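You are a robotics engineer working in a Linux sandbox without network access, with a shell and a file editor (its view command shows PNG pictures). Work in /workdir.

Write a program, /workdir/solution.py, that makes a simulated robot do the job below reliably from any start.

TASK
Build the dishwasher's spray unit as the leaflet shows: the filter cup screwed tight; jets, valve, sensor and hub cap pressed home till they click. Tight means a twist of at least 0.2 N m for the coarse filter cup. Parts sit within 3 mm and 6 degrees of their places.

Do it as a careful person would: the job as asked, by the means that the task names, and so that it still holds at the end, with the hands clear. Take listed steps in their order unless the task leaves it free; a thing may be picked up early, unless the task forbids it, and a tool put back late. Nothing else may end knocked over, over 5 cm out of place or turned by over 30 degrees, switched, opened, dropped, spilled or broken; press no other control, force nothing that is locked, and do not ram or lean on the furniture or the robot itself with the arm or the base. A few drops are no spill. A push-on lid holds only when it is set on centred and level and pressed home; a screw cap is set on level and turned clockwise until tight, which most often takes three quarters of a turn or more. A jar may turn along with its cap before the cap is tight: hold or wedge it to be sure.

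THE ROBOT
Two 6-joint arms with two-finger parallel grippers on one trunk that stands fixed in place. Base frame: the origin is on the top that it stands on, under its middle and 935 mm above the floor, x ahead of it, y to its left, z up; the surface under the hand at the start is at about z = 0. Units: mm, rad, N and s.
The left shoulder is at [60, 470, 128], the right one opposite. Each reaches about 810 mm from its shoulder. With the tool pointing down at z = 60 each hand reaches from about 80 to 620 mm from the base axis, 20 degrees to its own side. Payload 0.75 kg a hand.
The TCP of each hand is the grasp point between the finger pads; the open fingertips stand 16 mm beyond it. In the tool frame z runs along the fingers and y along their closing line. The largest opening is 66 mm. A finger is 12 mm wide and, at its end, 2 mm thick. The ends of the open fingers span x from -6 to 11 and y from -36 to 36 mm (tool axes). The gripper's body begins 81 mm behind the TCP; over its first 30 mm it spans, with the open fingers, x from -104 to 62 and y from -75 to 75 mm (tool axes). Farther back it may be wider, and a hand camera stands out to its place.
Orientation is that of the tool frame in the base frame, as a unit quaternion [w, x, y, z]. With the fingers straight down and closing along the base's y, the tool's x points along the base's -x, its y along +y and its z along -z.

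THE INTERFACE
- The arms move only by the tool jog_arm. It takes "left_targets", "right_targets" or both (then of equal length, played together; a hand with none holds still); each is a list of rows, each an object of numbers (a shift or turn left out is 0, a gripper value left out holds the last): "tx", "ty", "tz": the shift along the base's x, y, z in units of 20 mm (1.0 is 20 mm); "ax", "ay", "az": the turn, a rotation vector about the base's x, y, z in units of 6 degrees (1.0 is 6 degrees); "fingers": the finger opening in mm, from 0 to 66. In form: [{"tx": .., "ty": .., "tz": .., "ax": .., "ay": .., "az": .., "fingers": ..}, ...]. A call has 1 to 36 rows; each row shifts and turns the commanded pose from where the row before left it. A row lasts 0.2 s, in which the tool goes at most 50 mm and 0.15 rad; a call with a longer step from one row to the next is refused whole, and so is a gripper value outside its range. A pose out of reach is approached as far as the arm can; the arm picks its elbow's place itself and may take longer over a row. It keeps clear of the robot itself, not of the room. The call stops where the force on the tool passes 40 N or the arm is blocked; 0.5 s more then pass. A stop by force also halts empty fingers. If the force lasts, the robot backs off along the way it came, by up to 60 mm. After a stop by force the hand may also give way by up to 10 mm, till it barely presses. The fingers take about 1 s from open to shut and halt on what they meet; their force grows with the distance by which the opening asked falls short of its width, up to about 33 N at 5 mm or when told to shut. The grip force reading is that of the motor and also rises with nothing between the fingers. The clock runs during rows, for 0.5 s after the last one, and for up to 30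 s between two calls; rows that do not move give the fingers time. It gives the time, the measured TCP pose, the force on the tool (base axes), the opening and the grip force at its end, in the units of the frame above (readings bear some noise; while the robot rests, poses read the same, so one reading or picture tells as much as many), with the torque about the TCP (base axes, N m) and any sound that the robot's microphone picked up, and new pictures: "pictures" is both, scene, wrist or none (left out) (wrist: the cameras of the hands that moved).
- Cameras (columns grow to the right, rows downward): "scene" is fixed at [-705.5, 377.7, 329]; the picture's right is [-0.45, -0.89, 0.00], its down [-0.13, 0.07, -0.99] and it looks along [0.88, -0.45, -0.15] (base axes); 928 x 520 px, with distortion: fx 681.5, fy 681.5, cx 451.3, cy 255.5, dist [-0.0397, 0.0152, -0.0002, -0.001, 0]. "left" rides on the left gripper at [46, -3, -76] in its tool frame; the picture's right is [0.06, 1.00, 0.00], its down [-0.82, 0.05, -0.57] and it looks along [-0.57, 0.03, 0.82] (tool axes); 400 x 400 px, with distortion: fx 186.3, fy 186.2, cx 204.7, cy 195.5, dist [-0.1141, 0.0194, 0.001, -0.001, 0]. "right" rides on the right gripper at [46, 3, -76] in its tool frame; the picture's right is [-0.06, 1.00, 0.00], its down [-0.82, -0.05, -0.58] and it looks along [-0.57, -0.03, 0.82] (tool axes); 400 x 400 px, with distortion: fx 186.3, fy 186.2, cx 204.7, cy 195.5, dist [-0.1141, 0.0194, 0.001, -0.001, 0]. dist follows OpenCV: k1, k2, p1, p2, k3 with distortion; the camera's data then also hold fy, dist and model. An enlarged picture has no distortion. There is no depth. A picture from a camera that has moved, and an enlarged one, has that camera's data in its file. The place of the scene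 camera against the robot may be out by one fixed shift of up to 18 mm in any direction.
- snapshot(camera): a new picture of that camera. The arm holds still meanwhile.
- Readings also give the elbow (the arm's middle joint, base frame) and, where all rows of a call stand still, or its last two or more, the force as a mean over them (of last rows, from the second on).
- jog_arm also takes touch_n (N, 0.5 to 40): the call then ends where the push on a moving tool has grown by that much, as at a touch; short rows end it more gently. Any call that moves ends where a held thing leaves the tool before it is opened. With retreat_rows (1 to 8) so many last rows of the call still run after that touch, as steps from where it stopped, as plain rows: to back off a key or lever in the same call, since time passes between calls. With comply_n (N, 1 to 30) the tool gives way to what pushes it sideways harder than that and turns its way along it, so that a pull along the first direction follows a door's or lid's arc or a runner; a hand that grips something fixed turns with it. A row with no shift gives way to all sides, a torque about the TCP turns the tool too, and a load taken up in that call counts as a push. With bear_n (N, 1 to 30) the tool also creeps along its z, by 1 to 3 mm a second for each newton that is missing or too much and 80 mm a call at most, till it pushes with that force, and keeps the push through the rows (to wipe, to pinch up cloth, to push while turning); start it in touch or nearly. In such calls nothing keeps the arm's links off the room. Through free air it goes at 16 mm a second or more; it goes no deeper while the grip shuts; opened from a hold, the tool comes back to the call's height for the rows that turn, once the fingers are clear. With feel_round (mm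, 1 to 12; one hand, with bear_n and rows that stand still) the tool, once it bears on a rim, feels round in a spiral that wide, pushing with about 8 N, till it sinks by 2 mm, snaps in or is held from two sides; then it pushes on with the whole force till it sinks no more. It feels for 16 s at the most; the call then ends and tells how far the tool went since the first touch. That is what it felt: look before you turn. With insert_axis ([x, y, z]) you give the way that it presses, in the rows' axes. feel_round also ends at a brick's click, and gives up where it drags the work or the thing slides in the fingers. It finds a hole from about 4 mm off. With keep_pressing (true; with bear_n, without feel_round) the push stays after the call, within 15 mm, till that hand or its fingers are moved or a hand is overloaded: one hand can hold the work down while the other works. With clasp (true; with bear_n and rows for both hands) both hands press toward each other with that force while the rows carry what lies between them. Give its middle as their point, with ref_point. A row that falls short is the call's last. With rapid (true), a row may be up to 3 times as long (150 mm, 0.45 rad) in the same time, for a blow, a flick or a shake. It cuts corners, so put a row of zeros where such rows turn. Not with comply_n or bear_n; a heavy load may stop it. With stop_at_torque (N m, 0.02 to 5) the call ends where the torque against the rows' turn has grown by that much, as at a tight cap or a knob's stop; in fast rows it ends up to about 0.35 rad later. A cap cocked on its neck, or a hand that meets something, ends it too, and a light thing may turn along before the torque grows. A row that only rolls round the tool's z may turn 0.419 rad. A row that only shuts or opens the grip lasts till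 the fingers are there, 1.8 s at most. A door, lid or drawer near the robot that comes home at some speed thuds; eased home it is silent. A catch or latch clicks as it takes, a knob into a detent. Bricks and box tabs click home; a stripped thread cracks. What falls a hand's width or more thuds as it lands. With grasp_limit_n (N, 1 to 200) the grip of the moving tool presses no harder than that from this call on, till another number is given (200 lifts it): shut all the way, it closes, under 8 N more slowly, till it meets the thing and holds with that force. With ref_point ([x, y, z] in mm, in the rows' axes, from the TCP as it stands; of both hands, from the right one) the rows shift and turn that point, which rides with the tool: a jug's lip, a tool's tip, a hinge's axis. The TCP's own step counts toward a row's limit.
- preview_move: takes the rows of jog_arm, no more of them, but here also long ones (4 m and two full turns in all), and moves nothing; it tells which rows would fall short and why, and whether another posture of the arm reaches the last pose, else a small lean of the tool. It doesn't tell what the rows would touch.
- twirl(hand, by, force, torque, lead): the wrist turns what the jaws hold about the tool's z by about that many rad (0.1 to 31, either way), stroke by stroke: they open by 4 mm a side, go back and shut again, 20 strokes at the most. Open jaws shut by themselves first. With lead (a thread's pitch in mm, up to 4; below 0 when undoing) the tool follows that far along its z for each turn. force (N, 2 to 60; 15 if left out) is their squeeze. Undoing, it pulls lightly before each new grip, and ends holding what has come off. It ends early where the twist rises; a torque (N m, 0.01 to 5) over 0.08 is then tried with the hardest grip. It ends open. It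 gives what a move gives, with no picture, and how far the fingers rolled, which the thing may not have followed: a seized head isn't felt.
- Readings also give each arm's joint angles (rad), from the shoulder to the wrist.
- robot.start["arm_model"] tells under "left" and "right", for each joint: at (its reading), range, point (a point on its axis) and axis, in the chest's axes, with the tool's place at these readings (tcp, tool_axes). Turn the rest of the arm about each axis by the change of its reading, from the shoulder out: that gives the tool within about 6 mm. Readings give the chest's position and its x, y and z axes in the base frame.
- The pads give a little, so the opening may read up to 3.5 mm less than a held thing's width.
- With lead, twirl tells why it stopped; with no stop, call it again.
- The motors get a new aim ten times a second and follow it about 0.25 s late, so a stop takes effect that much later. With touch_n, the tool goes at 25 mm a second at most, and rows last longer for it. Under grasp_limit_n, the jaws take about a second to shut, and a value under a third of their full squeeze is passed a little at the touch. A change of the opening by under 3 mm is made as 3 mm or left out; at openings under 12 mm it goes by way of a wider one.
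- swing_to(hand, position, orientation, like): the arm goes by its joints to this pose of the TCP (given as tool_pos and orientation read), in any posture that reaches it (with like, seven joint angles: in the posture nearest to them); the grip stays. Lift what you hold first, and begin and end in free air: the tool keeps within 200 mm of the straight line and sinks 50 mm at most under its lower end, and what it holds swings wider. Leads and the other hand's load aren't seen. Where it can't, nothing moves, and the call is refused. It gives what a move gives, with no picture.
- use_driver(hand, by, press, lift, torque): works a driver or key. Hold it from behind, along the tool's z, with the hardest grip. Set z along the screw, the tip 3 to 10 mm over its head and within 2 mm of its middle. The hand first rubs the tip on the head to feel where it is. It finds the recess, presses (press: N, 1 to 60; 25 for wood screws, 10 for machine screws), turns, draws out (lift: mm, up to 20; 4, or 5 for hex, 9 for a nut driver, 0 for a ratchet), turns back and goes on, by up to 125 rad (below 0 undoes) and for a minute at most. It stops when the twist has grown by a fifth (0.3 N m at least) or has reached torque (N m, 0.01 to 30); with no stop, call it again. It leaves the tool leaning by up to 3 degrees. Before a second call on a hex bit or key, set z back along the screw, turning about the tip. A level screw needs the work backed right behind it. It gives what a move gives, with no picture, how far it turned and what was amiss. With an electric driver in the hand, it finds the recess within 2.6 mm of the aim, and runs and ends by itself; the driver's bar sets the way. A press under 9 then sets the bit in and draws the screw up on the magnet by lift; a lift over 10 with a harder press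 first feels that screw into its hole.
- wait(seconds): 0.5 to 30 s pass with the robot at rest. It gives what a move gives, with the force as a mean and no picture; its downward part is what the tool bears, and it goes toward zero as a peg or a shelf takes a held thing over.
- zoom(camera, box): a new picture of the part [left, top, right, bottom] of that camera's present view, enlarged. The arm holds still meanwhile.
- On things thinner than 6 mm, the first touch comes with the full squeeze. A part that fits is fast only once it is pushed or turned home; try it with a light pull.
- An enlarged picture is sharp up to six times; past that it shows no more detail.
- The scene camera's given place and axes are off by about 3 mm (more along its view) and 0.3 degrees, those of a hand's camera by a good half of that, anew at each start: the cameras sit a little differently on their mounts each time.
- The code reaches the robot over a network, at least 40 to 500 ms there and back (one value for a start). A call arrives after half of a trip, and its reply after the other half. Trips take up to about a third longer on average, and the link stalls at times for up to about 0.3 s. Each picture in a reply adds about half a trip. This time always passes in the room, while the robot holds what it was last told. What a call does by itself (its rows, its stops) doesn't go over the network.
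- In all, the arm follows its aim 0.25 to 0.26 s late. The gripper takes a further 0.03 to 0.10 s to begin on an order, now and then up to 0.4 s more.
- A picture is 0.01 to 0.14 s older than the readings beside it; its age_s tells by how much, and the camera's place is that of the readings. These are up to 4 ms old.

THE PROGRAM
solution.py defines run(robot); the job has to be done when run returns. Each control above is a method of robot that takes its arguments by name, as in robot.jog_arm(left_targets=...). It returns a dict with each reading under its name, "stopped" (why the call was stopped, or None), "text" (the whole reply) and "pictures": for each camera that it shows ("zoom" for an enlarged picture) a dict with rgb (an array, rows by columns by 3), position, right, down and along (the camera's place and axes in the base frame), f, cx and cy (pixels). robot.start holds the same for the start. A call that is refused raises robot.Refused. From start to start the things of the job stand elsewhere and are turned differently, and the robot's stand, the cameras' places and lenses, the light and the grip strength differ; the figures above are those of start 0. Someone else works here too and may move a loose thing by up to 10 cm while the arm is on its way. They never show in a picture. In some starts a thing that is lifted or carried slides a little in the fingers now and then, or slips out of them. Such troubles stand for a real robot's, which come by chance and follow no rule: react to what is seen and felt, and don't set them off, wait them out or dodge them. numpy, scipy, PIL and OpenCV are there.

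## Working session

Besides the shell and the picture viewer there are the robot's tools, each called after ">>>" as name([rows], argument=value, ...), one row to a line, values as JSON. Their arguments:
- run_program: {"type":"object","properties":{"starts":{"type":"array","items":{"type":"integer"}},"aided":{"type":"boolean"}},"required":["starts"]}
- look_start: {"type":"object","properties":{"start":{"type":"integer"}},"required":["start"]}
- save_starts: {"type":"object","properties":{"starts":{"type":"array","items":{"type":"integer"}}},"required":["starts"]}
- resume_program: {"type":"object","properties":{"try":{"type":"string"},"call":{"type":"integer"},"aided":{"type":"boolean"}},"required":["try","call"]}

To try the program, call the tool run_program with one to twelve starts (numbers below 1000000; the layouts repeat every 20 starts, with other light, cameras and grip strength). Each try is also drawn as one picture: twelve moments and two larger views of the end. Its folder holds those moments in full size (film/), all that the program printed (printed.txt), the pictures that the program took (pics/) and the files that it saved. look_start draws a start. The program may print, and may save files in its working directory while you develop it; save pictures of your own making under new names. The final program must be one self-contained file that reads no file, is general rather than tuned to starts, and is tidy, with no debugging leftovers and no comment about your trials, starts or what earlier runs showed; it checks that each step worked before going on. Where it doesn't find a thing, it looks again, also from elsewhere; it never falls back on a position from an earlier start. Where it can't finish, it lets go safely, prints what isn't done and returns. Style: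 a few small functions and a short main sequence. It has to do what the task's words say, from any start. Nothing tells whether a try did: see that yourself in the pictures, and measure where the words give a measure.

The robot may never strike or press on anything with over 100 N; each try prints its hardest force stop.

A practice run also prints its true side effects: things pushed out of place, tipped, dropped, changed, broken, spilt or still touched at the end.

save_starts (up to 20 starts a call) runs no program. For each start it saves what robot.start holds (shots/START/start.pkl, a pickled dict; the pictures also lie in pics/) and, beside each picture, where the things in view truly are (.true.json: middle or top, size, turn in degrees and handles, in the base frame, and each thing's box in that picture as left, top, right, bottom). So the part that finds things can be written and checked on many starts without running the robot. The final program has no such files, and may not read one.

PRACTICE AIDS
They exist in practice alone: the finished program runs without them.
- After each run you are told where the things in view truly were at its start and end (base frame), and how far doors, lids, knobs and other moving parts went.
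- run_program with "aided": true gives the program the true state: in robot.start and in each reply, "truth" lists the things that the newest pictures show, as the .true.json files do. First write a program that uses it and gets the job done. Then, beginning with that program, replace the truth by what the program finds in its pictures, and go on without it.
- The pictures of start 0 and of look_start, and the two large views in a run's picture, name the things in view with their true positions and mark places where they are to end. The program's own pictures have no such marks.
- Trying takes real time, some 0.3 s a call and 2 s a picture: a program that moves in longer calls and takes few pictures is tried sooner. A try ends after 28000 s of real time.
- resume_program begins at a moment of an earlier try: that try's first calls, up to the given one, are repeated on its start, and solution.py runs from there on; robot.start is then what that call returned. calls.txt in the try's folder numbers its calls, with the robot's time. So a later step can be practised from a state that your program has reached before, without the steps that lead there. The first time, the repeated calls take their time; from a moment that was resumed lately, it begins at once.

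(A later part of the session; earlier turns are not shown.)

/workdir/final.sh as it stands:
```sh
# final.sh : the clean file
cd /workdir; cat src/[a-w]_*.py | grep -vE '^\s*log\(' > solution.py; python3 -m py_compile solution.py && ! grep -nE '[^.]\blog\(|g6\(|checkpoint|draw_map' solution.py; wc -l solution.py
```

```bash
cd /workdir; bash final.sh; cat src/a_geom.py src/b_shape.py src/c_vision.py
```

```text
1836 solution.py
"""Builds the dishwasher's spray unit in the leaflet's order, guided by the two hand cameras."""
from contextlib import suppress
from dataclasses import dataclass, field
from functools import cache
from heapq import heappop, heappush
from itertools import combinations, count, cycle

import cv2
import numpy as np
from numpy.linalg import inv, norm
from scipy.optimize import least_squares
from scipy.spatial import cKDTree
from scipy.spatial.transform import Rotation

X, Y, Z = np.eye(3)
DEG = np.pi / 180


class Trouble(Exception):
    """A step did not work."""


class NoRoom(Trouble):
    """A step can't be done while keeping as clear of things as is wished."""


# ---------------------------------------------------------------- poses (4 x 4 matrices, mm)

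def pose(at=(0, 0, 0), turn=(0, 0, 0)):
    out = np.eye(4)
    out[:3, :3], out[:3, 3] = cv2.Rodrigues(np.array(turn, float))[0], at
    return out


def put(frame, points):
    return np.asarray(points) @ frame[:3, :3].T + frame[:3, 3]


def moved(frame, step):
    """The frame shifted by step[:3] and turned about its origin by step[3:], in the outer axes."""
    out = pose(turn=step[3:]) @ frame if len(step) > 3 else frame.copy()
    out[:3, 3] = frame[:3, 3] + step[:3]
    return out


def up(frame, rise):
    return moved(frame, rise * Z)


def gap(start, end):
    """The step that takes one frame to the other."""
    return np.r_[end[:3, 3] - start[:3, 3], Rotation.from_matrix(end[:3, :3] @ start[:3, :3].T).as_rotvec()]


def unit(v):
    return v / (norm(v, axis=-1, keepdims=True) + 1e-12)


def bearing(v):
    return np.arctan2(v[..., 1], v[..., 0])


def turns(number):
    return np.arange(number) * 2 * np.pi / number


@cache
def spins(number):
    return np.array([pose(turn=angle * Z) for angle in turns(number)])


def circle(x, y, z, r):
    return spins(36)[:, :3, 0] * r + (x, y, z)


def steps(start, end, stride):
    return np.linspace(start, end, int(np.ceil(np.max(abs(np.subtract(end, start)) / stride))) + 1)


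def grid(*axes):
    return np.stack(np.meshgrid(*axes, indexing='ij'), -1).reshape(-1, len(axes)).astype(float)


# ---------------------------------------------------------------- the arms' geometry

SIDES = {'left': -1, 'right': 1}
UPPER_ARM, ELBOW_CRANK, FOREARM, HAND_LENGTH = 305.9, 0.1966, 300.0, 199.8
LOWEST = np.array([-3.05, -1.81, 0.2, -3.05, -1.83, -3.05])
HIGHEST = np.array([3.05, 1.22, 3.1, 3.05, 2.19, 3.05])


def attitude(heading, tilt=0.0):
    """The tool pointing down, then tilted toward the heading about the line on which its fingers close."""
    return pose(turn=heading * Z) @ pose(turn=(np.pi - tilt) * Y)


def shoulder(side):
    return np.array([60.0, -470 * side, 128])


def chain(side, q):
    """The tool's pose, and each joint's place and axis."""
    axes = (side * Z, Y, Y, side * Z, Y, side * Z)
    links = (shoulder(side), 0 * Z, UPPER_ARM * (np.sin(ELBOW_CRANK) * X + np.cos(ELBOW_CRANK) * Z),
             FOREARM * Z, 0 * Z, 0 * Z)
    frame, joints = np.eye(4), []
    for link, axis, angle in zip(links, axes, q):
        frame = frame @ pose(link, axis * angle)
        joints.append((frame[:3, 3], frame[:3, :3] @ axis))
    return frame @ pose(HAND_LENGTH * Z), *np.swapaxes(joints, 0, 1)


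def joints_for(side, tool):
    """The joint angles for one tool pose or many. Where the arm is too short, the elbow is stretched past its limit."""
    wrist = tool[..., :3, 3] - HAND_LENGTH * tool[..., :3, 2] - shoulder(side)
    bend = np.arccos(np.clip(((wrist ** 2).sum(-1) - UPPER_ARM ** 2 - FOREARM ** 2) / (2 * UPPER_ARM * FOREARM), -1, 1))
    lean = np.arccos(unit(wrist)[..., 2]) - np.arctan2(FOREARM * np.sin(bend), UPPER_ARM + FOREARM * np.cos(bend))
    rest = Rotation.from_euler('zy', -np.stack([bearing(wrist), lean + bend], -1)).as_matrix() @ tool[..., :3, :3]
    return np.stack([side * bearing(wrist), lean - ELBOW_CRANK, bend + ELBOW_CRANK, side * bearing(rest[..., 2]),
                     np.arccos(np.clip(rest[..., 2, 2], -1, 1)), side * np.arctan2(rest[..., 2, 1], -rest[..., 2, 0])], -1)


def weight_torques(side, q):
    """What the arm's own weight asks of each joint (N m)."""
    tool, places, axes = chain(side, q)
    lumps = ((2, 8.7, places[2]), (3, 4.0, places[3]), (6, 7.4, put(tool, (-12, 0, -120))))
    return sum((np.arange(6) < n) * np.cross(axes, at - places)[:, 2] * -weight / 1000 for n, weight, at in lumps)


# ---------------------------------------------------------------- shapes

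ANY, LIGHT, DARK = (0, 0, 0), (0.33, 0.33, 0.33), (-0.33, -0.33, -0.33)
RED, BROWN, ORANGE, YELLOW, GREEN, SKY, BLUE = (tuple(np.cos(hue * DEG - turns(3))) for hue in (3, 17, 24, 50, 123, 207, 215))


def cloud(slices, spacing):
    """Points that fill a body which is given by slices (z, x range, y range)."""
    return np.vstack([grid(steps(*row[1:3], spacing), steps(*row[3:], spacing), row[:1])
                      for a, b in zip(slices, slices[1:]) for row in steps(np.hstack(a), np.hstack(b), spacing)])


@dataclass
class Solid:
    """An upright drum (size: its radius) or block (size: its half sides). Its outline is seen by its tint."""
    low: float
    high: float
    size: object
    tint: tuple = None
    x: float = 0
    y: float = 0
    bevel: float = 0
    bore: float = 0

    def corners(self):
        levels = ((self.low, self.bevel), (self.low + self.bevel, 0), (self.high - self.bevel, 0), (self.high, self.bevel))
        if np.ndim(self.size):
            return np.vstack([grid((-1, 1), (-1, 1), [z]) * (*np.subtract(self.size, less), 1) + (self.x, self.y, 0)
                              for z, less in levels])
        return np.vstack([circle(self.x, self.y, z, self.size - less) for z, less in levels])

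    def slices(self):
        half_x, half_y = np.broadcast_to(self.size, 2)
        return [(z, (self.x - half_x, self.x + half_x), (self.y - half_y, self.y + half_y)) for z in (self.low, self.high)]

    def distance(self, points):
        x, y, z = points[..., 0] - self.x, points[..., 1] - self.y, points[..., 2]
        if np.ndim(self.size):
            across = np.maximum(abs(x) - self.size[0], abs(y) - self.size[1])
        else:
            across = np.sqrt(x * x + y * y) - self.size
        along = np.maximum(self.low - z, z - self.high)
        outside = np.maximum(np.maximum(across, along), 0.707 * (across + along + self.bevel))
        return np.maximum(outside, self.bore - np.sqrt(x * x + y * y)) if self.bore else outside


@dataclass(eq=False)
class Shape:
    """A kind of part. Its frame lies in its foot, with z toward its top."""
    name: str
    solids: list
    rims: list = ()           # (points, tint) of the edges that show on its upper faces
    marks: list = ()          # (middle, inner radius, outer radius, tint) of the patches that give it away from above
    blot: tuple = None        # such a patch for any pose, if the marks show only while it stands upright
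    grip: tuple = None        # the point between the pads
    width: float = 0          # how wide it is there
    bite: float = 5           # how far the fingertips go past that point
    squeeze: float = 200      # the most that the grip may press (N)
    spins: int = 16           # how many turns about its axis are told apart that all look alike
    lies: float = None        # the tilt at which it lies on its side
    disc: float = None        # the radius of the disc that tells its top from its foot

    def __post_init__(self):
        self.height = max(solid.high for solid in self.solids)
        self.corners = np.vstack([solid.corners() for solid in self.solids])
        self.points = np.vstack([cloud(solid.slices(), 16) for solid in self.solids])
        self.flip = pose(self.height * Z, np.pi * X)
        self.reach = norm(self.points - self.height / 2 * Z, axis=1).max()

    def span(self, grasp):
        """How wide it is between the fingers of a tool with this pose in its frame."""
        return self.height if abs(grasp[2, 1]) > 0.5 else self.width

    def gape(self, grasp):
        return min(self.span(grasp) + 11, 66)

    def resting(self, place, heading, tilt=0.0):
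        """Its pose when it rests on that place with its top tilted toward the heading."""
        frame = pose(place, heading * Z) @ pose(turn=tilt * Y) @ pose(-self.height / 2 * Z)
        return up(frame, place[2] - put(frame, self.corners)[:, 2].min())


@dataclass(eq=False)
class Thing:
    shape: Shape
    pose: np.ndarray
    floor: float = 0                              # the height of what it rests on while it is loose
    bears: list = field(default_factory=list)     # the things that are fitted to it
    seat: object = None                           # where it is fitted itself
    is_home: bool = False
    was_home: bool = False
    hinge: np.ndarray = None                      # the line through the fingers that pushed it last, about which it may have tipped
    presses: int = 0                              # how often a hand has come to press it home
    sureness: float = 0                           # how much speaks for the end that is taken for its top

    def move_to(self, frame):
        for thing in self.bears:
            thing.move_to(frame @ inv(self.pose) @ thing.pose)
        self.pose = frame

    def reverse(self):
        """Takes its other end for its top."""
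        self.pose, self.sureness = self.pose @ self.shape.flip, -self.sureness

    def rested(self):
        """Its pose, set right for a thing that rests on its floor."""
        if self.leans:
            return up(self.pose, self.floor - put(self.pose, self.shape.corners)[:, 2].min())
        tilt = self.shape.lies if self.is_lying else np.arccos(np.sign(self.axis[2]))
        heading = bearing(self.axis) if self.is_lying else bearing(self.pose[:, 1]) - np.pi / 2
        return self.shape.resting((*self.middle[:2], self.floor), heading, tilt)

    @property
    def is_lying(self):
        return abs(self.axis[2]) < 0.7

    @property
    def leans(self):
        """Whether it is tilted in a way in which it can't rest by itself."""
        tilt = np.arctan2(norm(self.axis[:2]), self.axis[2])
        return not self.shape.disc and all(abs(tilt - rest) > 8 * DEG for rest in (0, self.shape.lies or 0, np.pi))

    def family(self):
        return [self] + [member for thing in self.bears for member in thing.family()]

    @property
    def at(self):
        return self.pose[:3, 3]

    @property
    def axis(self):
        return self.pose[:3, 2]

    @property
    def middle(self):
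        return self.at + self.axis * self.shape.height / 2

    @property
    def points(self):
        return put(self.pose, self.shape.points)


def clearance(points, things):
    """Each point's distance from the nearest of the things, up to 70 mm."""
    nearest, flat = np.full(points.shape[:-1], 70.0), points.reshape(-1, 3)
    low, high = flat.min(0), flat.max(0)
    for thing in things:
        if norm(thing.middle - np.clip(thing.middle, low, high)) < thing.shape.reach + 70:
            local = (points - thing.at) @ thing.pose[:3, :3]
            for solid in thing.shape.solids:
                nearest = np.minimum(nearest, solid.distance(local))
    return nearest


def ring(name, height, radius, bore, tint, bevel=0.5, **traits):
    rims = [(circle(0, 0, z, r), ANY) for z, r in ((height, radius - bevel), (height, bore + 1), (height - 1, bore), (1, bore))]
    return Shape(name, [Solid(0, height, radius, ANY if tint is LIGHT else tint, bevel=bevel, bore=bore)], rims,
                 [(height * Z, bore, radius, tint)], width=2 * radius, **traits)


def peg(name, levels, radius, tint, **traits):
    return Shape(name, [Solid(low, high, radius, tint, bevel=0.9) for low, high in zip(levels, levels[1:])], [],
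                 [(1.3 * radius * Z, 0, 1.2 * radius, tint)], width=2 * radius, bite=5.3, lies=90 * DEG, **traits)


DECK, WELL = 44, 82
SENSOR_PORT, VALVE_PORT = (-64, 46), (-64, -36)
INNER_SOCKETS, END_SOCKETS = (-50, 50, -85, 85, -120, 120), (-155, 155)

SUMP = Shape('sump',
             [Solid(0, DECK - 0.1, (111, 76), None, 25), Solid(DECK, 82, 16, ANY, bevel=1.5), Solid(81, 135, 10, ANY, bevel=1),
              Solid(DECK, 52, 13.4, GREEN, *SENSOR_PORT, bore=10.3), Solid(DECK, 52, 13.4, RED, *VALVE_PORT, bore=10.3)],
             [(grid((-85, 135), (-75, 75), [DECK]), LIGHT), (circle(WELL, 0, DECK, 26.6), DARK), (circle(0, 0, 135, 6.8), DARK)],
             [((*SENSOR_PORT, 54), 0, 14, GREEN), ((*VALVE_PORT, 54), 0, 14, RED), ((WELL, 0, DECK), 0, 26, DARK)],
             grip=70 * Z, width=32, spins=1)
SENSOR = peg('sensor', (0, 28), 10, GREEN, grip=18 * Z, disc=5.1)
VALVE = peg('valve', (0, 24), 10, RED, grip=16 * Z, disc=6.8)
WASH_JET = peg('wash jet', (0, 6, 19), 7, BLUE, grip=13 * Z, disc=1.8)
DRIVE_JET = peg('drive jet', (0, 6, 19), 7, ORANGE, grip=13 * Z, disc=3.3)
TUBE = ring('filter tube', 47, 25.6, 20.4, LIGHT, 0.7, blot=(30 * Z, 0, 30, LIGHT), grip=41 * Z, lies=90 * DEG)
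SEAL = ring('hub seal', 8, 16.1, 10.3, BROWN, 0.2, grip=4.5 * Z, bite=3, squeeze=7)
BEARING = ring('bearing ring', 10, 18, 10.4, LIGHT, grip=5.5 * Z, bite=3.5)
THRUST = ring('thrust ring', 8, 15, 10.4, YELLOW, grip=4.5 * Z, bite=3)
CAP = Shape('hub cap', [Solid(0, 14.5, 16, ANY), Solid(0, 17.5, 13)], [(circle(0, 0, 17.5, 13), ANY), (circle(0, 0, 14.5, 16), ANY)],
            [(16 * Z, 0, 16, LIGHT)], grip=8 * Z, width=32, bite=4)
CUP = Shape('filter cup', [Solid(0, 47, 19.5, SKY, bevel=1.5), Solid(47, 51, 29, SKY, bevel=0.7), Solid(51, 70, 21)], [],
            [(38 * Z, 0, 32, SKY)], grip=49 * Z, width=58, lies=78 * DEG)
STRAINER = Shape('strainer', [Solid(0, 0.9, (37, 59), bore=17.1), Solid(0, 0.9, (39, 59), None, WELL, bore=26.9),
                              Solid(0, 0.9, (9, 59), None, 40), Solid(1, 21, (5.9, 19.7), ANY, 35, bevel=1)],
                 [(grid((-37, 121), (-59, 59), [1]), ANY), (circle(0, 0, 1, 17.1), ANY), (circle(WELL, 0, 1, 26.9), ANY)],
                 [(Z, 0, 17, DARK), (WELL * X + Z, 0, 27, DARK)], ((42, 0, 35), 0, 70, LIGHT),
                 grip=(35, 0, 14), width=40, spins=1)
ARM = Shape('spray arm',
            [Solid(0, 18, 22, bore=10.3), Solid(0, 12.9, (172, 15))]
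            + [Solid(13, 18.3, 10.2, ORANGE if x in END_SOCKETS else ANY, x, bore=7.3) for x in INNER_SOCKETS + END_SOCKETS],
            [(circle(0, 0, 18, 10.3), DARK), (circle(0, 0, 18, 21.9), LIGHT)]
            + [(circle(x, 0, 13.2, 5), DARK) for x in INNER_SOCKETS + END_SOCKETS],
            [((x, 0, 17), 0, 11, ORANGE) for x in END_SOCKETS], grip=9 * Z, width=44, spins=2)
TOP_WORKS = Shape('room for the spray arm', [Solid(95, 138, (178, 28)), Solid(95, 147, 25)])

# In the order in which they are best told from all else.
KIT = [ARM, STRAINER, CUP, TUBE, THRUST, BEARING, CAP, SEAL, VALVE, SENSOR] + [DRIVE_JET] * 2 + [WASH_JET] * 6


# ---------------------------------------------------------------- measuring in a picture

class View:
    """A picture with the camera's pose, and the pixels that the fingers leave free."""

    def __init__(self, picture, camera, blinds=()):
        self.rgb = cv2.GaussianBlur(picture['rgb'].astype(np.float32), (0, 0), 0.7)
        self.camera, self.eye = camera, camera[:3, 3]
        self.f, self.centre = picture['f'], np.array([picture['cx'], picture['cy']])
        self.lens = picture.get('dist', (0, 0, 0, 0))[:4]
        self.free = np.zeros(self.rgb.shape[:2], np.uint8)
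        self.free[3:-3, 3:-3] = 1
        self.free = self.free_of(blinds)

    def free_of(self, bodies):
        """The free pixels that none of these bodies, given by their corners, covers."""
        free = self.free.copy()
        for corners in bodies:
            corners = corners[(corners - self.eye) @ self.camera[:3, 2] > 5]
            if len(corners):
                cv2.fillConvexPoly(free, cv2.convexHull(self.pixels(corners).round().astype(np.int32)), 0)
        return free

    def pixels(self, points):
        x, y, z = np.moveaxis((points - self.eye) @ self.camera[:3, :3], -1, 0)
        x, y = x / np.maximum(z, 1), y / np.maximum(z, 1)
        (k1, k2, p1, p2), r2 = self.lens, np.minimum(x * x + y * y, 4)
        stretch = 1 + r2 * (k1 + k2 * r2) + 2 * (p2 * x + p1 * y)
        return self.f * np.stack([x * stretch + p2 * r2, y * stretch + p1 * r2], -1) + self.centre

    def sample(self, pixels, image=None):
        image = self.rgb if image is None else image
        values = cv2.remap(image, np.float32(pixels).reshape(len(pixels), -1, 2), None, cv2.INTER_LINEAR)
        return values.reshape(pixels.shape[:-1] + image.shape[2:])

    def shows(self, points):
        return self.sample(self.pixels(points), self.free) > 0

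    def scale(self, point):
        """Pixels to the millimetre at that point."""
        return self.f / max((point - self.eye) @ self.camera[:3, 2], 20)


def unhidden(view, points, things):
    """Which of the points the camera sees past the fingers and the things."""
    rays = unit(view.eye - points)
    at_feet = [((thing.at - points) @ thing.axis + 0.45) / np.maximum(rays @ thing.axis, 0.01) for thing in things]
    ways = np.c_[np.tile(np.geomspace(1.2, 130, 40), (len(points), 1)), np.clip(at_feet, 1.2, 200).T]
    ways = np.minimum(ways, norm(view.eye - points, axis=1, keepdims=True))
    return view.shows(points) & (clearance(points[:, None] + rays[:, None] * ways[..., None], things).min(1) > -0.25)


def edges(view, thing, others=()):
    """Points on the thing's visible edges (in its frame), their outward picture normals and their tints."""
    shape, found = thing.shape, []
    loops = [(solid.corners(), solid.tint, True) for solid in shape.solids if solid.tint is not None]
    if (view.eye - thing.at) @ thing.axis > shape.height:
        loops += [(points, tint, False) for points, tint in shape.rims]
    for points, tint, is_outline in loops:
        pixels = view.pixels(put(thing.pose, points))
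        order = cv2.convexHull(np.float32(pixels), returnPoints=False)[:, 0]
        order = np.r_[order, order[0]]
        way = np.r_[0, np.cumsum(norm(np.diff(pixels[order], axis=0), axis=1))]
        stops = np.linspace(0, way[-1], int(np.clip(way[-1] / 4, 16, 80)), endpoint=False)
        here, ahead, behind = (np.transpose([np.interp((stops + d) % way[-1], way, c) for c in points[order].T])
                               for d in (0, 1, -1))
        tangent = unit(view.pixels(put(thing.pose, ahead)) - view.pixels(put(thing.pose, behind)))
        found.append(np.c_[here, tangent[:, 1], -tangent[:, 0], np.tile(tint, (len(here), 1))])
    found = np.vstack(found)
    found = found[unhidden(view, put(thing.pose, found[:, :3]), [thing, *others])]
    return found[:, :3], found[:, 3:5], found[:, 5:]


def contrast(view, pixels, normals, tints, width=0.8):
    """How strongly the picture changes across the edges: toward their tint, or in any way if they have none."""
    step = view.sample(pixels - width * normals[:, None]) - view.sample(pixels + width * normals[:, None])
    plain = np.sqrt((step ** 2).mean(-1))
    strength = np.where(tints.any(1)[:, None], np.maximum((step * tints[:, None]).sum(-1), 0), plain)
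    return strength * view.sample(pixels, view.free)


def best_shift(view, pixels, normals, tints, reach):
    """The shift in the picture, within reach, that lays the edges on the most contrast."""
    stride = max(1.0, reach / 12)
    shifts = grid(*[np.arange(-np.ceil(reach / stride), np.ceil(reach / stride) + 1) * stride] * 2)
    strength = contrast(view, pixels[:, None] + shifts, normals, tints, stride)
    return shifts[np.argmax((strength / (strength + 25)).mean(0) * (1 - 0.15 * (shifts ** 2).sum(1) / reach ** 2))]


def nearest_edges(view, pixels, normals, tints, reach):
    """For each point: how far along its normal the likeliest picture edge lies, and how much that counts."""
    offsets = np.arange(-2 * reach - 1, 2 * reach + 1.01, 0.5)
    strength = contrast(view, pixels[:, None] + normals[:, None] * offsets[:, None], normals, tints)
    before, middle, after = strength[:, :-2], strength[:, 1:-1], strength[:, 2:]
    peaks = middle * (middle >= before) * (middle > after) * (before * after > 0)
    pick = np.arange(len(pixels)), np.argmax(peaks * np.exp(-0.5 * (offsets[1:-1] / reach) ** 2), 1)
    fine = 0.25 * (before - after)[pick] / np.minimum((before - 2 * middle + after)[pick], -1e-6)
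    return offsets[1:-1][pick[1]] + np.clip(fine, -0.5, 0.5), peaks[pick] ** 2 / (peaks[pick] ** 2 + 36)


@dataclass
class Fit:
    score: float = 0.0                # the share of the visible edges that the picture bears out
    pose: np.ndarray = None
    count: int = 0                    # how many edge points were visible
    certainty: np.ndarray = None      # information matrix of a step from the pose

    def __lt__(self, other):
        return self.score < other.score

    @property
    def is_sure(self):
        return self.score > 0.7 and self.count > 72


def fit(view, thing, doubt, search=0.0, others=()):
    """Fits the thing's edges to the picture. doubt: the spread of its pose (6, or 6 x n); search: mm to look around."""
    doubt = np.diag(doubt) if np.ndim(doubt) == 1 else doubt
    start, state, shift = thing.pose, np.zeros(doubt.shape[1]), np.zeros(2)
    scale = view.scale(thing.middle)
    for reach in np.geomspace(np.clip(1.5 * scale, 2.5, 8), np.clip(0.3 * scale, 0.9, 2), 6):
        points, normals, tints = edges(view, thing, others)
        if len(points) < 10:
            return Fit(0.0, start)
        points = put(thing.pose, points)
        pixels = view.pixels(points)
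        if search:
            shift = best_shift(view, pixels, normals, tints, search * scale)
        offsets, weights = nearest_edges(view, pixels + shift, normals, tints, reach)
        slopes = np.transpose([((view.pixels(points + 0.1 * axis) - pixels) * normals).sum(1) / 0.1 for axis in (X, Y, Z)])
        slopes = np.c_[slopes, np.cross(points - thing.at, slopes)]
        levers, wanted, misses = slopes @ doubt, offsets + normals @ shift, offsets
        for _ in range(4):
            trust = weights / (1 + (misses / reach) ** 2) ** 2 / reach ** 2
            step = np.linalg.solve(levers.T * trust @ levers + np.eye(len(state)), levers.T * trust @ wanted - state)
            misses = wanted - levers @ step
        state, shift, search = state + step, np.zeros(2), 0
        thing = Thing(thing.shape, moved(start, doubt @ state))
    return Fit(np.mean(weights * (abs(misses) < reach)), thing.pose, len(points), slopes.T * trust @ slopes)
```

```bash
cd /workdir; cat src/d_hand.py src/e_room.py
```

```text
# ---------------------------------------------------------------- one hand

# How far the readings may be out: joint zeros, sag per N m, the camera's mount, the arm's stand.
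ERROR_SPREAD = np.r_[[2 * DEG] * 6, np.multiply((0, 0.1, 0.2, 1, 1, 0), DEG), 2, 2, 2, [0.3 * DEG] * 3,
                     2, 2, 2, 0.3 * DEG, 0.3 * DEG, 0]
STIFFNESS = np.array([95, 240, 210, 50, 55, 25])                   # N m per rad
STICTION = np.array([0.0048, 0.003, 0.0098, 0.0028, 0.0028, 0.0075])  # rad that a joint stays short of its aim
LEAD = np.array([-STICTION, STICTION])
GRIND = np.array([0, 0.0014, 0, 0, 0, 0])                          # more of that per N m of the arm's weight
DROOP = np.array([0, 0.003, 0.003, 0.02, 0.009, 0])                # rad per N m of the arm's weight
ROW_KEYS, ROW_UNITS = ('tx', 'ty', 'tz', 'ax', 'ay', 'az'), np.repeat((20, 6 * DEG), 3)
ROW_GRAIN = np.repeat((0.1, 0.01 * DEG), 3)                        # what the robot rounds a row to
PINCH = np.array([2.0, 0, 16])                                     # the point between the fingertips (tool frame)
FINGER = ((16, (-3, 7), (0, 2.5)), (-32, (-21, 19), (5, 24)), (-48, (-27, 27), (7, 28)), (-74, (-19, 19), (8, 28)))


def reading_pose(at, *axes):
    return pose(at, Rotation.from_matrix(np.transpose(axes)).as_rotvec())


def finger_blinds(opening):
    """Corners (tool frame) of what the hand hides from its camera, with a small margin."""
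    finger = np.vstack([grid(np.add(xs, (-1, 1.5)), np.add(ys, (opening / 2 - 1.2, opening / 2 + 1.5)), [z + 1])
                        for z, xs, ys in FINGER])
    return [finger, finger * (1, -1, 1), grid((-19, 0), np.linspace(-75, 75, 9), (-72, -90))]


class Hand:
    """Moves one arm in true poses, making up for the errors of its readings and for its soft, sticky joints."""

    def __init__(self, robot, bench, name):
        self.robot, self.bench, self.readings, self.name, self.side = robot, bench, bench.readings, name, SIDES[name]
        tool = reading_pose(robot.start[name + '_tool_pos'], *robot.start['arm_model'][name]['tool_axes'])
        self.picture = robot.start['pictures'][name]
        self.mount = inv(tool) @ reading_pose(*(self.picture[key] for key in ('position', 'right', 'down', 'along')))
        self.errors = np.zeros(len(ERROR_SPREAD))
        self.lead = LEAD
        self.forget_aim()
        self.home = pose((290, -400 * self.side, 230)) @ attitude(0)
        self.held = self.grasp = self.picked_at = None
        self.mishaps = []      # the poses at which a step went wrong

    def forget_aim(self):
        self.aim, self.aim_is_known = self.joints, False
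        self.command = chain(self.side, self.aim)[0]

    def call(self, control, **arguments):
        reply = getattr(self.robot, control)(**arguments)
        self.readings.update(reply)
        self.bench.heard += ''.join(line for line in reply['text'].splitlines() if 'heard' in line)
        if self.held:
            self.held.pose = self.tool @ inv(self.grasp)
        if reply['stopped']:
            for hand in self.bench.hands:
                if hand is self or hand.name + '_targets' in arguments:
                    hand.forget_aim()
            raise Trouble(reply['stopped'])
        return reply

    @property
    def joints(self):
        """The joint readings, sharpened by the finer reading of the tool's place."""
        q = np.delete(self.readings[self.name + '_joint angles'], 2)
        tool, places, axes = chain(self.side, q)
        levers = np.cross(axes, tool[:3, 3] - places).T
        return q + np.linalg.lstsq(levers, self.readings[self.name + '_tool_pos'] - tool[:3, 3], rcond=0.05)[0]

    @property
    def other(self):
        return next(hand for hand in self.bench.hands if hand is not self)

    @property
    def opening(self):
        return self.readings[self.name + '_opening']

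    @property
    def tool(self):
        return self.true_pose(self.joints, self.errors)

    def above(self, tool):
        return self.tool[2, 3] - tool[2, 3]

    def true_pose(self, q, errors, torques=None):
        torques = weight_torques(self.side, q) if torques is None else torques
        return pose(errors[18:21], errors[21:]) @ chain(self.side, q + errors[:6] + errors[6:12] * torques)[0]

    def lens(self, errors):
        return pose(errors[12:15], errors[15:18]) @ self.mount

    def joints_at(self, tool):
        """The joint readings at which the tool truly has this pose."""
        q = joints_for(self.side, inv(pose(self.errors[18:21], self.errors[21:])) @ tool)
        readings = q - self.errors[:6] - self.errors[6:12] * weight_torques(self.side, q)
        if q[2] <= LOWEST[2] or np.any((readings <= LOWEST) | (readings >= HIGHEST)):
            raise Trouble('the %s hand does not reach that far' % self.name)
        return readings

    def aim_for(self, q, way):
        """What the motors must aim at for the joints to come to rest at q, coming that way."""
        share, weight = np.clip(0.5 + way / 0.003, 0, 1), weight_torques(self.side, q)
        return q - DROOP * weight + (2 * share - 1) * GRIND * abs(weight) + (1 - share) * self.lead[0] + share * self.lead[1]

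    def renew_aim(self):
        """Makes sure of what the motors aim at. The robot refuses that while the arm stands very close to the other one."""
        aim = self.aim_for(self.joints, 0)
        command = chain(self.side, aim)[0]
        with suppress(self.robot.Refused):
            self.call('swing_to', hand=self.name, position=command[:3, 3].tolist(), like=np.insert(aim, 2, 0).tolist(),
                      orientation=np.roll(Rotation.from_matrix(command[:3, :3]).as_quat(), 1).tolist())
            self.aim, self.command, self.aim_is_known = aim, command, True

    def rows(self, aims):
        """The rows that take the motors through these aims: one for each, or more where they lie far apart."""
        rows = []
        for aim in aims:
            number, excess = 1, 1.0
            while excess >= 1:
                number = int(np.ceil(number * excess))
                frames = [chain(self.side, q)[0] for q in np.linspace(self.aim, aim, number + 1)]
                excess = max((norm(gap(a, b).reshape(2, 3), axis=1) / (45, 0.14)).max() for a, b in zip(frames, frames[1:]))
            for frame in frames[1:]:
                step = (gap(self.command, frame) / ROW_GRAIN).round() * ROW_GRAIN
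                rows.append(dict(zip(ROW_KEYS, (step / ROW_UNITS).tolist())))
                self.command = moved(self.command, step)
            self.aim = aim
        return rows

    def jog(self, aims, fingers=None, **options):
        rows = self.rows(aims)
        if fingers is not None:
            rows[0]['fingers'] = float(fingers)
        for i in range(0, len(rows), 36):
            self.call('jog_arm', **{self.name + '_targets': rows[i:i + 36]}, **options)

    def load(self, q, force):
        """How much farther the motors must aim for the fingertips to push with this force."""
        tool, places, axes = chain(self.side, q)
        return np.cross(axes, put(tool, 20 * Z) - places) @ force / 1000 / STIFFNESS

    def follow(self, path, fingers=None):
        """Goes through these joint angles and comes to rest at the last."""
        aims, rest = [], self.joints
        for q in path:
            aims.append(self.aim_for(q, q - rest))
            rest = np.clip(rest, q - 0.0015, q + 0.0015)
        self.jog(aims + [aims[-1], self.aim_for(q, 0)], fingers)

    def glide(self, target, stride=20, fingers=None):
        """Goes straight to the pose, at first about stride mm a row and then ever more slowly."""
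        start = self.tool
        step = gap(start, target)
        number = int(2 * max(norm(step[:3]) / stride, norm(step[3:]) / 0.13)) + 2
        self.follow([self.joints_at(moved(start, (1 - left ** 2) * step)) for left in np.arange(number)[::-1] / number], fingers)

    def settle(self, target, within=0.5, tries=5, **options):
        """Glides through free air till the pose is met, learning how far the joints stay behind."""
        for _ in range(tries):
            before = self.joints
            self.glide(target, **options)
            q = self.joints_at(target)
            went = np.array([q - before < -0.002, q - before > 0.002])
            self.lead = np.clip(self.lead + 0.15 * went * np.clip(q - self.joints, -0.005, 0.005), LEAD - 0.004, LEAD + 0.004)
            if norm(gap(self.tool, target)[:3] * (1, 1, 0.4)) < within:
                break

    def grip(self, opening, **options):
        self.jog([self.aim], opening, **options)
        return self.opening

    def look(self, points=None):
        """A picture, enlarged on these points if there are any."""
        if points is None:
            picture = self.call('snapshot', camera=self.name)['pictures'][self.name]
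        else:
            pixels = View(self.picture, self.tool @ self.lens(self.errors)).pixels(points)
            half = np.clip(np.ptp(pixels, axis=0).max() / 2 + 12, 34, 199)
            middle = np.clip((pixels.min(0) + pixels.max(0)) / 2, half, 400 - half)
            box = np.r_[middle - half, middle + half].round().astype(int).tolist()
            picture = self.call('zoom', camera=self.name, box=box)['pictures']['zoom']
        return self.view(picture, self.joints, self.opening)

    def view(self, picture, q, opening):
        tool = self.true_pose(q, self.errors)
        view = View(picture, tool @ self.lens(self.errors), [put(tool, blind) for blind in finger_blinds(opening)])
        view.hand, view.tool, view.source = self, tool, (picture, q, opening)
        return view


def calibrate(hands, sightings, sump):
    """Finds the errors of the arms' readings and the sump's place from sightings (view, fit) of the sump."""
    notes = []
    for view, found in sightings:
        spread = inv(found.certainty + 1e-6 * np.eye(6)) + np.diag([0.3] * 3 + [0.001] * 3) ** 2
        q = view.source[1]
        notes.append((view.hand, q, weight_torques(view.hand.side, q), inv(view.camera) @ found.pose,
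                      np.linalg.cholesky(inv(spread)).T))

    def unpack(x):
        return moved(sump, np.r_[x[:2], 0, 0, 0, x[2] * DEG]), dict(zip(hands, x[3:].reshape(len(hands), -1) * ERROR_SPREAD))

    def misses(x):
        place, errors = unpack(x)
        return np.concatenate([weigh @ gap(place, hand.true_pose(q, errors[hand], torques) @ hand.lens(errors[hand]) @ seen)
                               for hand, q, torques, seen, weigh in notes] + [x[3:]])

    x = np.zeros(3 + len(hands) * len(ERROR_SPREAD))
    for loss in 'linear', 'soft_l1':
        x = least_squares(misses, x, x_scale=10, loss=loss, f_scale=2, max_nfev=60).x
    place, errors = unpack(x)
    log('calibrated', float((misses(x) ** 2).sum()))
    for hand in hands:
        hand.errors = errors[hand]
    return place


# ---------------------------------------------------------------- keeping clear of things

HAND_BODY = (((-74, (-19, 19), (-75, 75)), (-98, (-24, 24), (-75, 75))),                                    # rail
             ((-73, (40, 61), (-9, 9)), (-93, (30, 62), (-12, 12)), (-110, (20, 50), (-12, 12))),           # camera
             ((-97, (-104, -100), (-22, 22)), (-118, (-114, -40), (-22, 22)), (-138, (-75, -40), (-22, 22))),  # bracket
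             ((-98, (-36, 32), (-40, 40)), (-140, (-38, 32), (-30, 30))))                                   # motor
ARM_BASE = Shape('arm base', [Solid(0, 100, 108), Solid(0, 190, 86)])     # as far as the robot keeps its hands off it
MAST = Shape('mast', [Solid(0, 62, 48), Solid(0, 160, 35, x=-5), Solid(0, 500, 40, x=-35)])
FIXTURES = [Thing(MAST, pose())] + [Thing(ARM_BASE, pose(shoulder(side) * (1, 1, 0))) for side in SIDES.values()]
UNSEEN = grid(steps(100, 700, 15), steps(-700, 700, 15), [135])     # what is kept clear of until the counter is known


class Bench:
    """The two hands and all that is known to be on the counter."""

    def __init__(self, robot):
        self.readings = dict(robot.start)
        self.hands = [Hand(robot, self, name) for name in SIDES]
        self.sump, self.loose, self.heard = None, [], ''
        self.first_views = []
        self.site = None       # where those views show the sump
        self.errand = None     # the hand that set out last, and where to
        self.setbacks = 0      # how many tries in a row have gone wrong
        self.clutter = UNSEEN
        self.daring = 0        # grows while there is no room: margins shrink, and clutter and loose parts count as so much lower

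    @property
    def things(self):
        return FIXTURES + self.loose + (self.sump.family() if self.sump else [])

    def besides(self, *these):
        return [thing for thing in self.things if thing not in these]

    def fitted(self, shape):
        return next((thing for thing in self.sump.family() if thing.shape is shape), None)

    def mishaps_at(self, frame):
        return sum(norm((mishap - frame)[:2, 3]) < 30 for hand in self.hands for mishap in hand.mishaps)

    def lacks(self, shape):
        return sum(thing.shape is shape for thing in self.things) < KIT.count(shape)


@cache
def hand_points(opening):
    """Points (tool frame) that stand for the hand, and how far each is to keep from things."""
    finger = np.vstack([cloud(FINGER[:2], 7), cloud(FINGER[1:], 14)]) + opening / 2 * Y
    points = np.vstack([finger, finger * (1, -1, 1)] + [cloud(slices, 19) for slices in HAND_BODY])
    return points, np.minimum(0.8 + 0.07 * (16 - points[:, 2]), 10)


def wide(opening):
    """The opening through which a hand looks before it works with this one."""
    return np.clip(opening + 9, 34, 66)


def link_points(side, q):
    """Points along the middle of the upper arm, and of the forearm up to the hand."""
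    tool, places, _ = chain(side, q)
    return np.linspace(places[1], places[2], 12), np.vstack([np.linspace(places[2], places[4], 12), put(tool, -165 * Z)])


def strain(side, tools):
    """How awkward each pose is for the arm; infinite if it is out of reach."""
    q, tilt = joints_for(side, tools), np.arccos(np.clip(-tools[:, 2, 2], -1, 1))
    is_reached = np.all((q > LOWEST + 0.14) & (q < HIGHEST - 0.14), 1) & (q[:, 4] > 0.25) & (tilt < 60 * DEG)
    terms = tilt / 0.8, 0.5 / (q[:, 2] - 0.19), q[:, 3] / 2.5, 0.35 / (q[:, 4] + 0.01), q[:, 5] / 4
    return np.where(is_reached, np.square(terms).sum(0), np.inf)


class Space:
    """The room that a hand has while the other one stands at a given pose, or else at home."""

    def __init__(self, hand, other_tool=None, without=(), extras=()):
        other, other_tool = hand.other, hand.other.home if other_tool is None else other_tool
        forearm = link_points(other.side, joints_for(other.side, other_tool))[1]
        slight = [part for part in hand.bench.loose if part.shape.height < hand.bench.daring]
        self.hand, self.things = hand, [*hand.bench.besides(hand.held, *without, *slight), *extras]
        self.tree = cKDTree(np.vstack([hand.bench.clutter - hand.bench.daring * Z, put(other_tool, hand_points(20)[0])]
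                                      + [forearm + 35 * way for way in (X, Y, Z, -X, -Y, -Z)]))

    def distance(self, points):
        return np.minimum(clearance(points, self.things), self.tree.query(points, distance_upper_bound=76)[0] - 6)

    def gaps(self, tool, opening):
        """How far the points of hand and forearm are from things at this pose, and how far they are to keep."""
        points, margins = hand_points(round(opening))
        points = put(tool, points)
        upper_arm, forearm = link_points(self.hand.side, joints_for(self.hand.side, tool))
        is_too_low = np.any(points[:, 2] < margins - 3 * bool(self.hand.held))
        if is_too_low or cKDTree(np.vstack([upper_arm, forearm[:-5]])).query(points)[0].min() < 45:
            return 0 * margins, margins
        return np.r_[self.distance(points), self.distance(forearm).min() - 32], np.r_[margins, 10]

    def room(self, tool, opening):
        """How many times over the arm has the room that it needs at this pose."""
        return np.divide(*self.gaps(tool, opening)).min()

    def leeway(self, tool, opening):
        """How many mm the arm, with what it holds, has to spare at this pose."""
        hand = self.hand
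        load = put(tool @ inv(hand.grasp), hand.held.shape.points) if hand.held else put(tool, [PINCH])
        return min(np.subtract(*self.gaps(tool, opening)).min(), self.distance(load).min() + 5, load[:, 2].min() + 5)

    def easiest(self, tools, opening, rise):
        """The pose, out of these, that is best reached from this far above, and what it costs."""
        strains = np.maximum(strain(self.hand.side, tools), strain(self.hand.side, pose(rise * Z) @ tools))
        for mishap in self.hand.mishaps:
            strains += 4 * (norm((tools - mishap)[:, :2, 3], axis=1) < 25) * (norm((tools - mishap)[:, :3, :3], axis=(1, 2)) < 0.25)
        best, least = None, np.inf
        for i in np.argsort(strains):
            if strains[i] + 0.2 >= least:
                break
            room = self.room(tools[i], opening)
            if room > 1:
                room = min(room, *(self.room(up(tools[i], height), wide(opening)) for height in (rise, 75)))
            cost = strains[i] + 1.5 * max(0, 2.5 - room) ** 2
            if room > 1 and cost < least:
                best, least = tools[i], cost
        return best, least


def climb(hand, q, level):
    """Joint angles that take the tool up to that level: straight while the arm reaches, then from the shoulder."""
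    tool, path = hand.true_pose(q, hand.errors), [q]
    for rise in np.arange(25, level - tool[2, 3] + 13, 25):
        path.append(path[-1] - (0, 0.045, 0, 0, 0, 0))
        with suppress(Trouble):
            q = hand.joints_at(up(tool, rise))
            path[-1] = q if q[2] > 0.5 and q[4] > 0.2 else path[-1]
    return path


def route(hand, target, opening):
    """Joint angles for the clearest way to the target: up, across (with the arm drawn in, if need be) and down."""
    space, start, end = Space(hand, hand.other.tool), hand.joints, hand.joints_at(target)
    best, least, limit = None, np.inf, -hand.bench.daring / 6

    def leeways(path, width=max(hand.opening, opening)):
        return np.array([space.leeway(hand.true_pose(q, hand.errors), width) for q in path])

    for via in [], [np.r_[q[0], hand.joints_at(hand.home)[1:5], q[5]] for q in (start, end)]:
        for level in (0, 90, 130, 170, 210, 250, 300):
            out, back = climb(hand, start, level), climb(hand, end, level)
            corners = [out[-1], *via, back[-1]]
            across = leeways(np.vstack([steps(a, b, (0.03, 0.03, 0.04, 0.08, 0.08, 0.12)) for a, b in zip(corners, corners[1:])]))
            risk = norm(np.maximum(18 - across, 0))
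            if risk < least and across.min() > limit and np.all(np.r_[leeways(out[2:]), leeways(back[1:], opening)] > limit - 4):
                best, least = out + corners + back[::-1], risk
            if least == 0:
                return best
    if best is None:
        raise NoRoom('no clear way for the %s hand' % hand.name)
    return best


def travel(hand, target, opening=None, alone=True):
    """Takes the hand to the target through free air. If it is to work alone, the other hand goes home first."""
    if alone:
        park(hand.other)
    if not hand.aim_is_known:
        hand.follow(climb(hand, hand.joints, min(hand.tool[2, 3] + 60, 230)))
        hand.renew_aim()
    hand.bench.errand = hand, target
    path = route(hand, target, opening or hand.opening)
    hand.follow(path, opening)
    if norm(gap(hand.tool, target)[:3]) > 8:
        hand.follow(path[-1:])
    if norm(gap(hand.tool, target)[:3]) > 10:
        hand.aim_is_known = False
        raise Trouble('the %s hand did not arrive' % hand.name)


def park(hand):
    if norm(gap(hand.tool, hand.home)[:3]) > 20:
        travel(hand, hand.home, alone=False)
```

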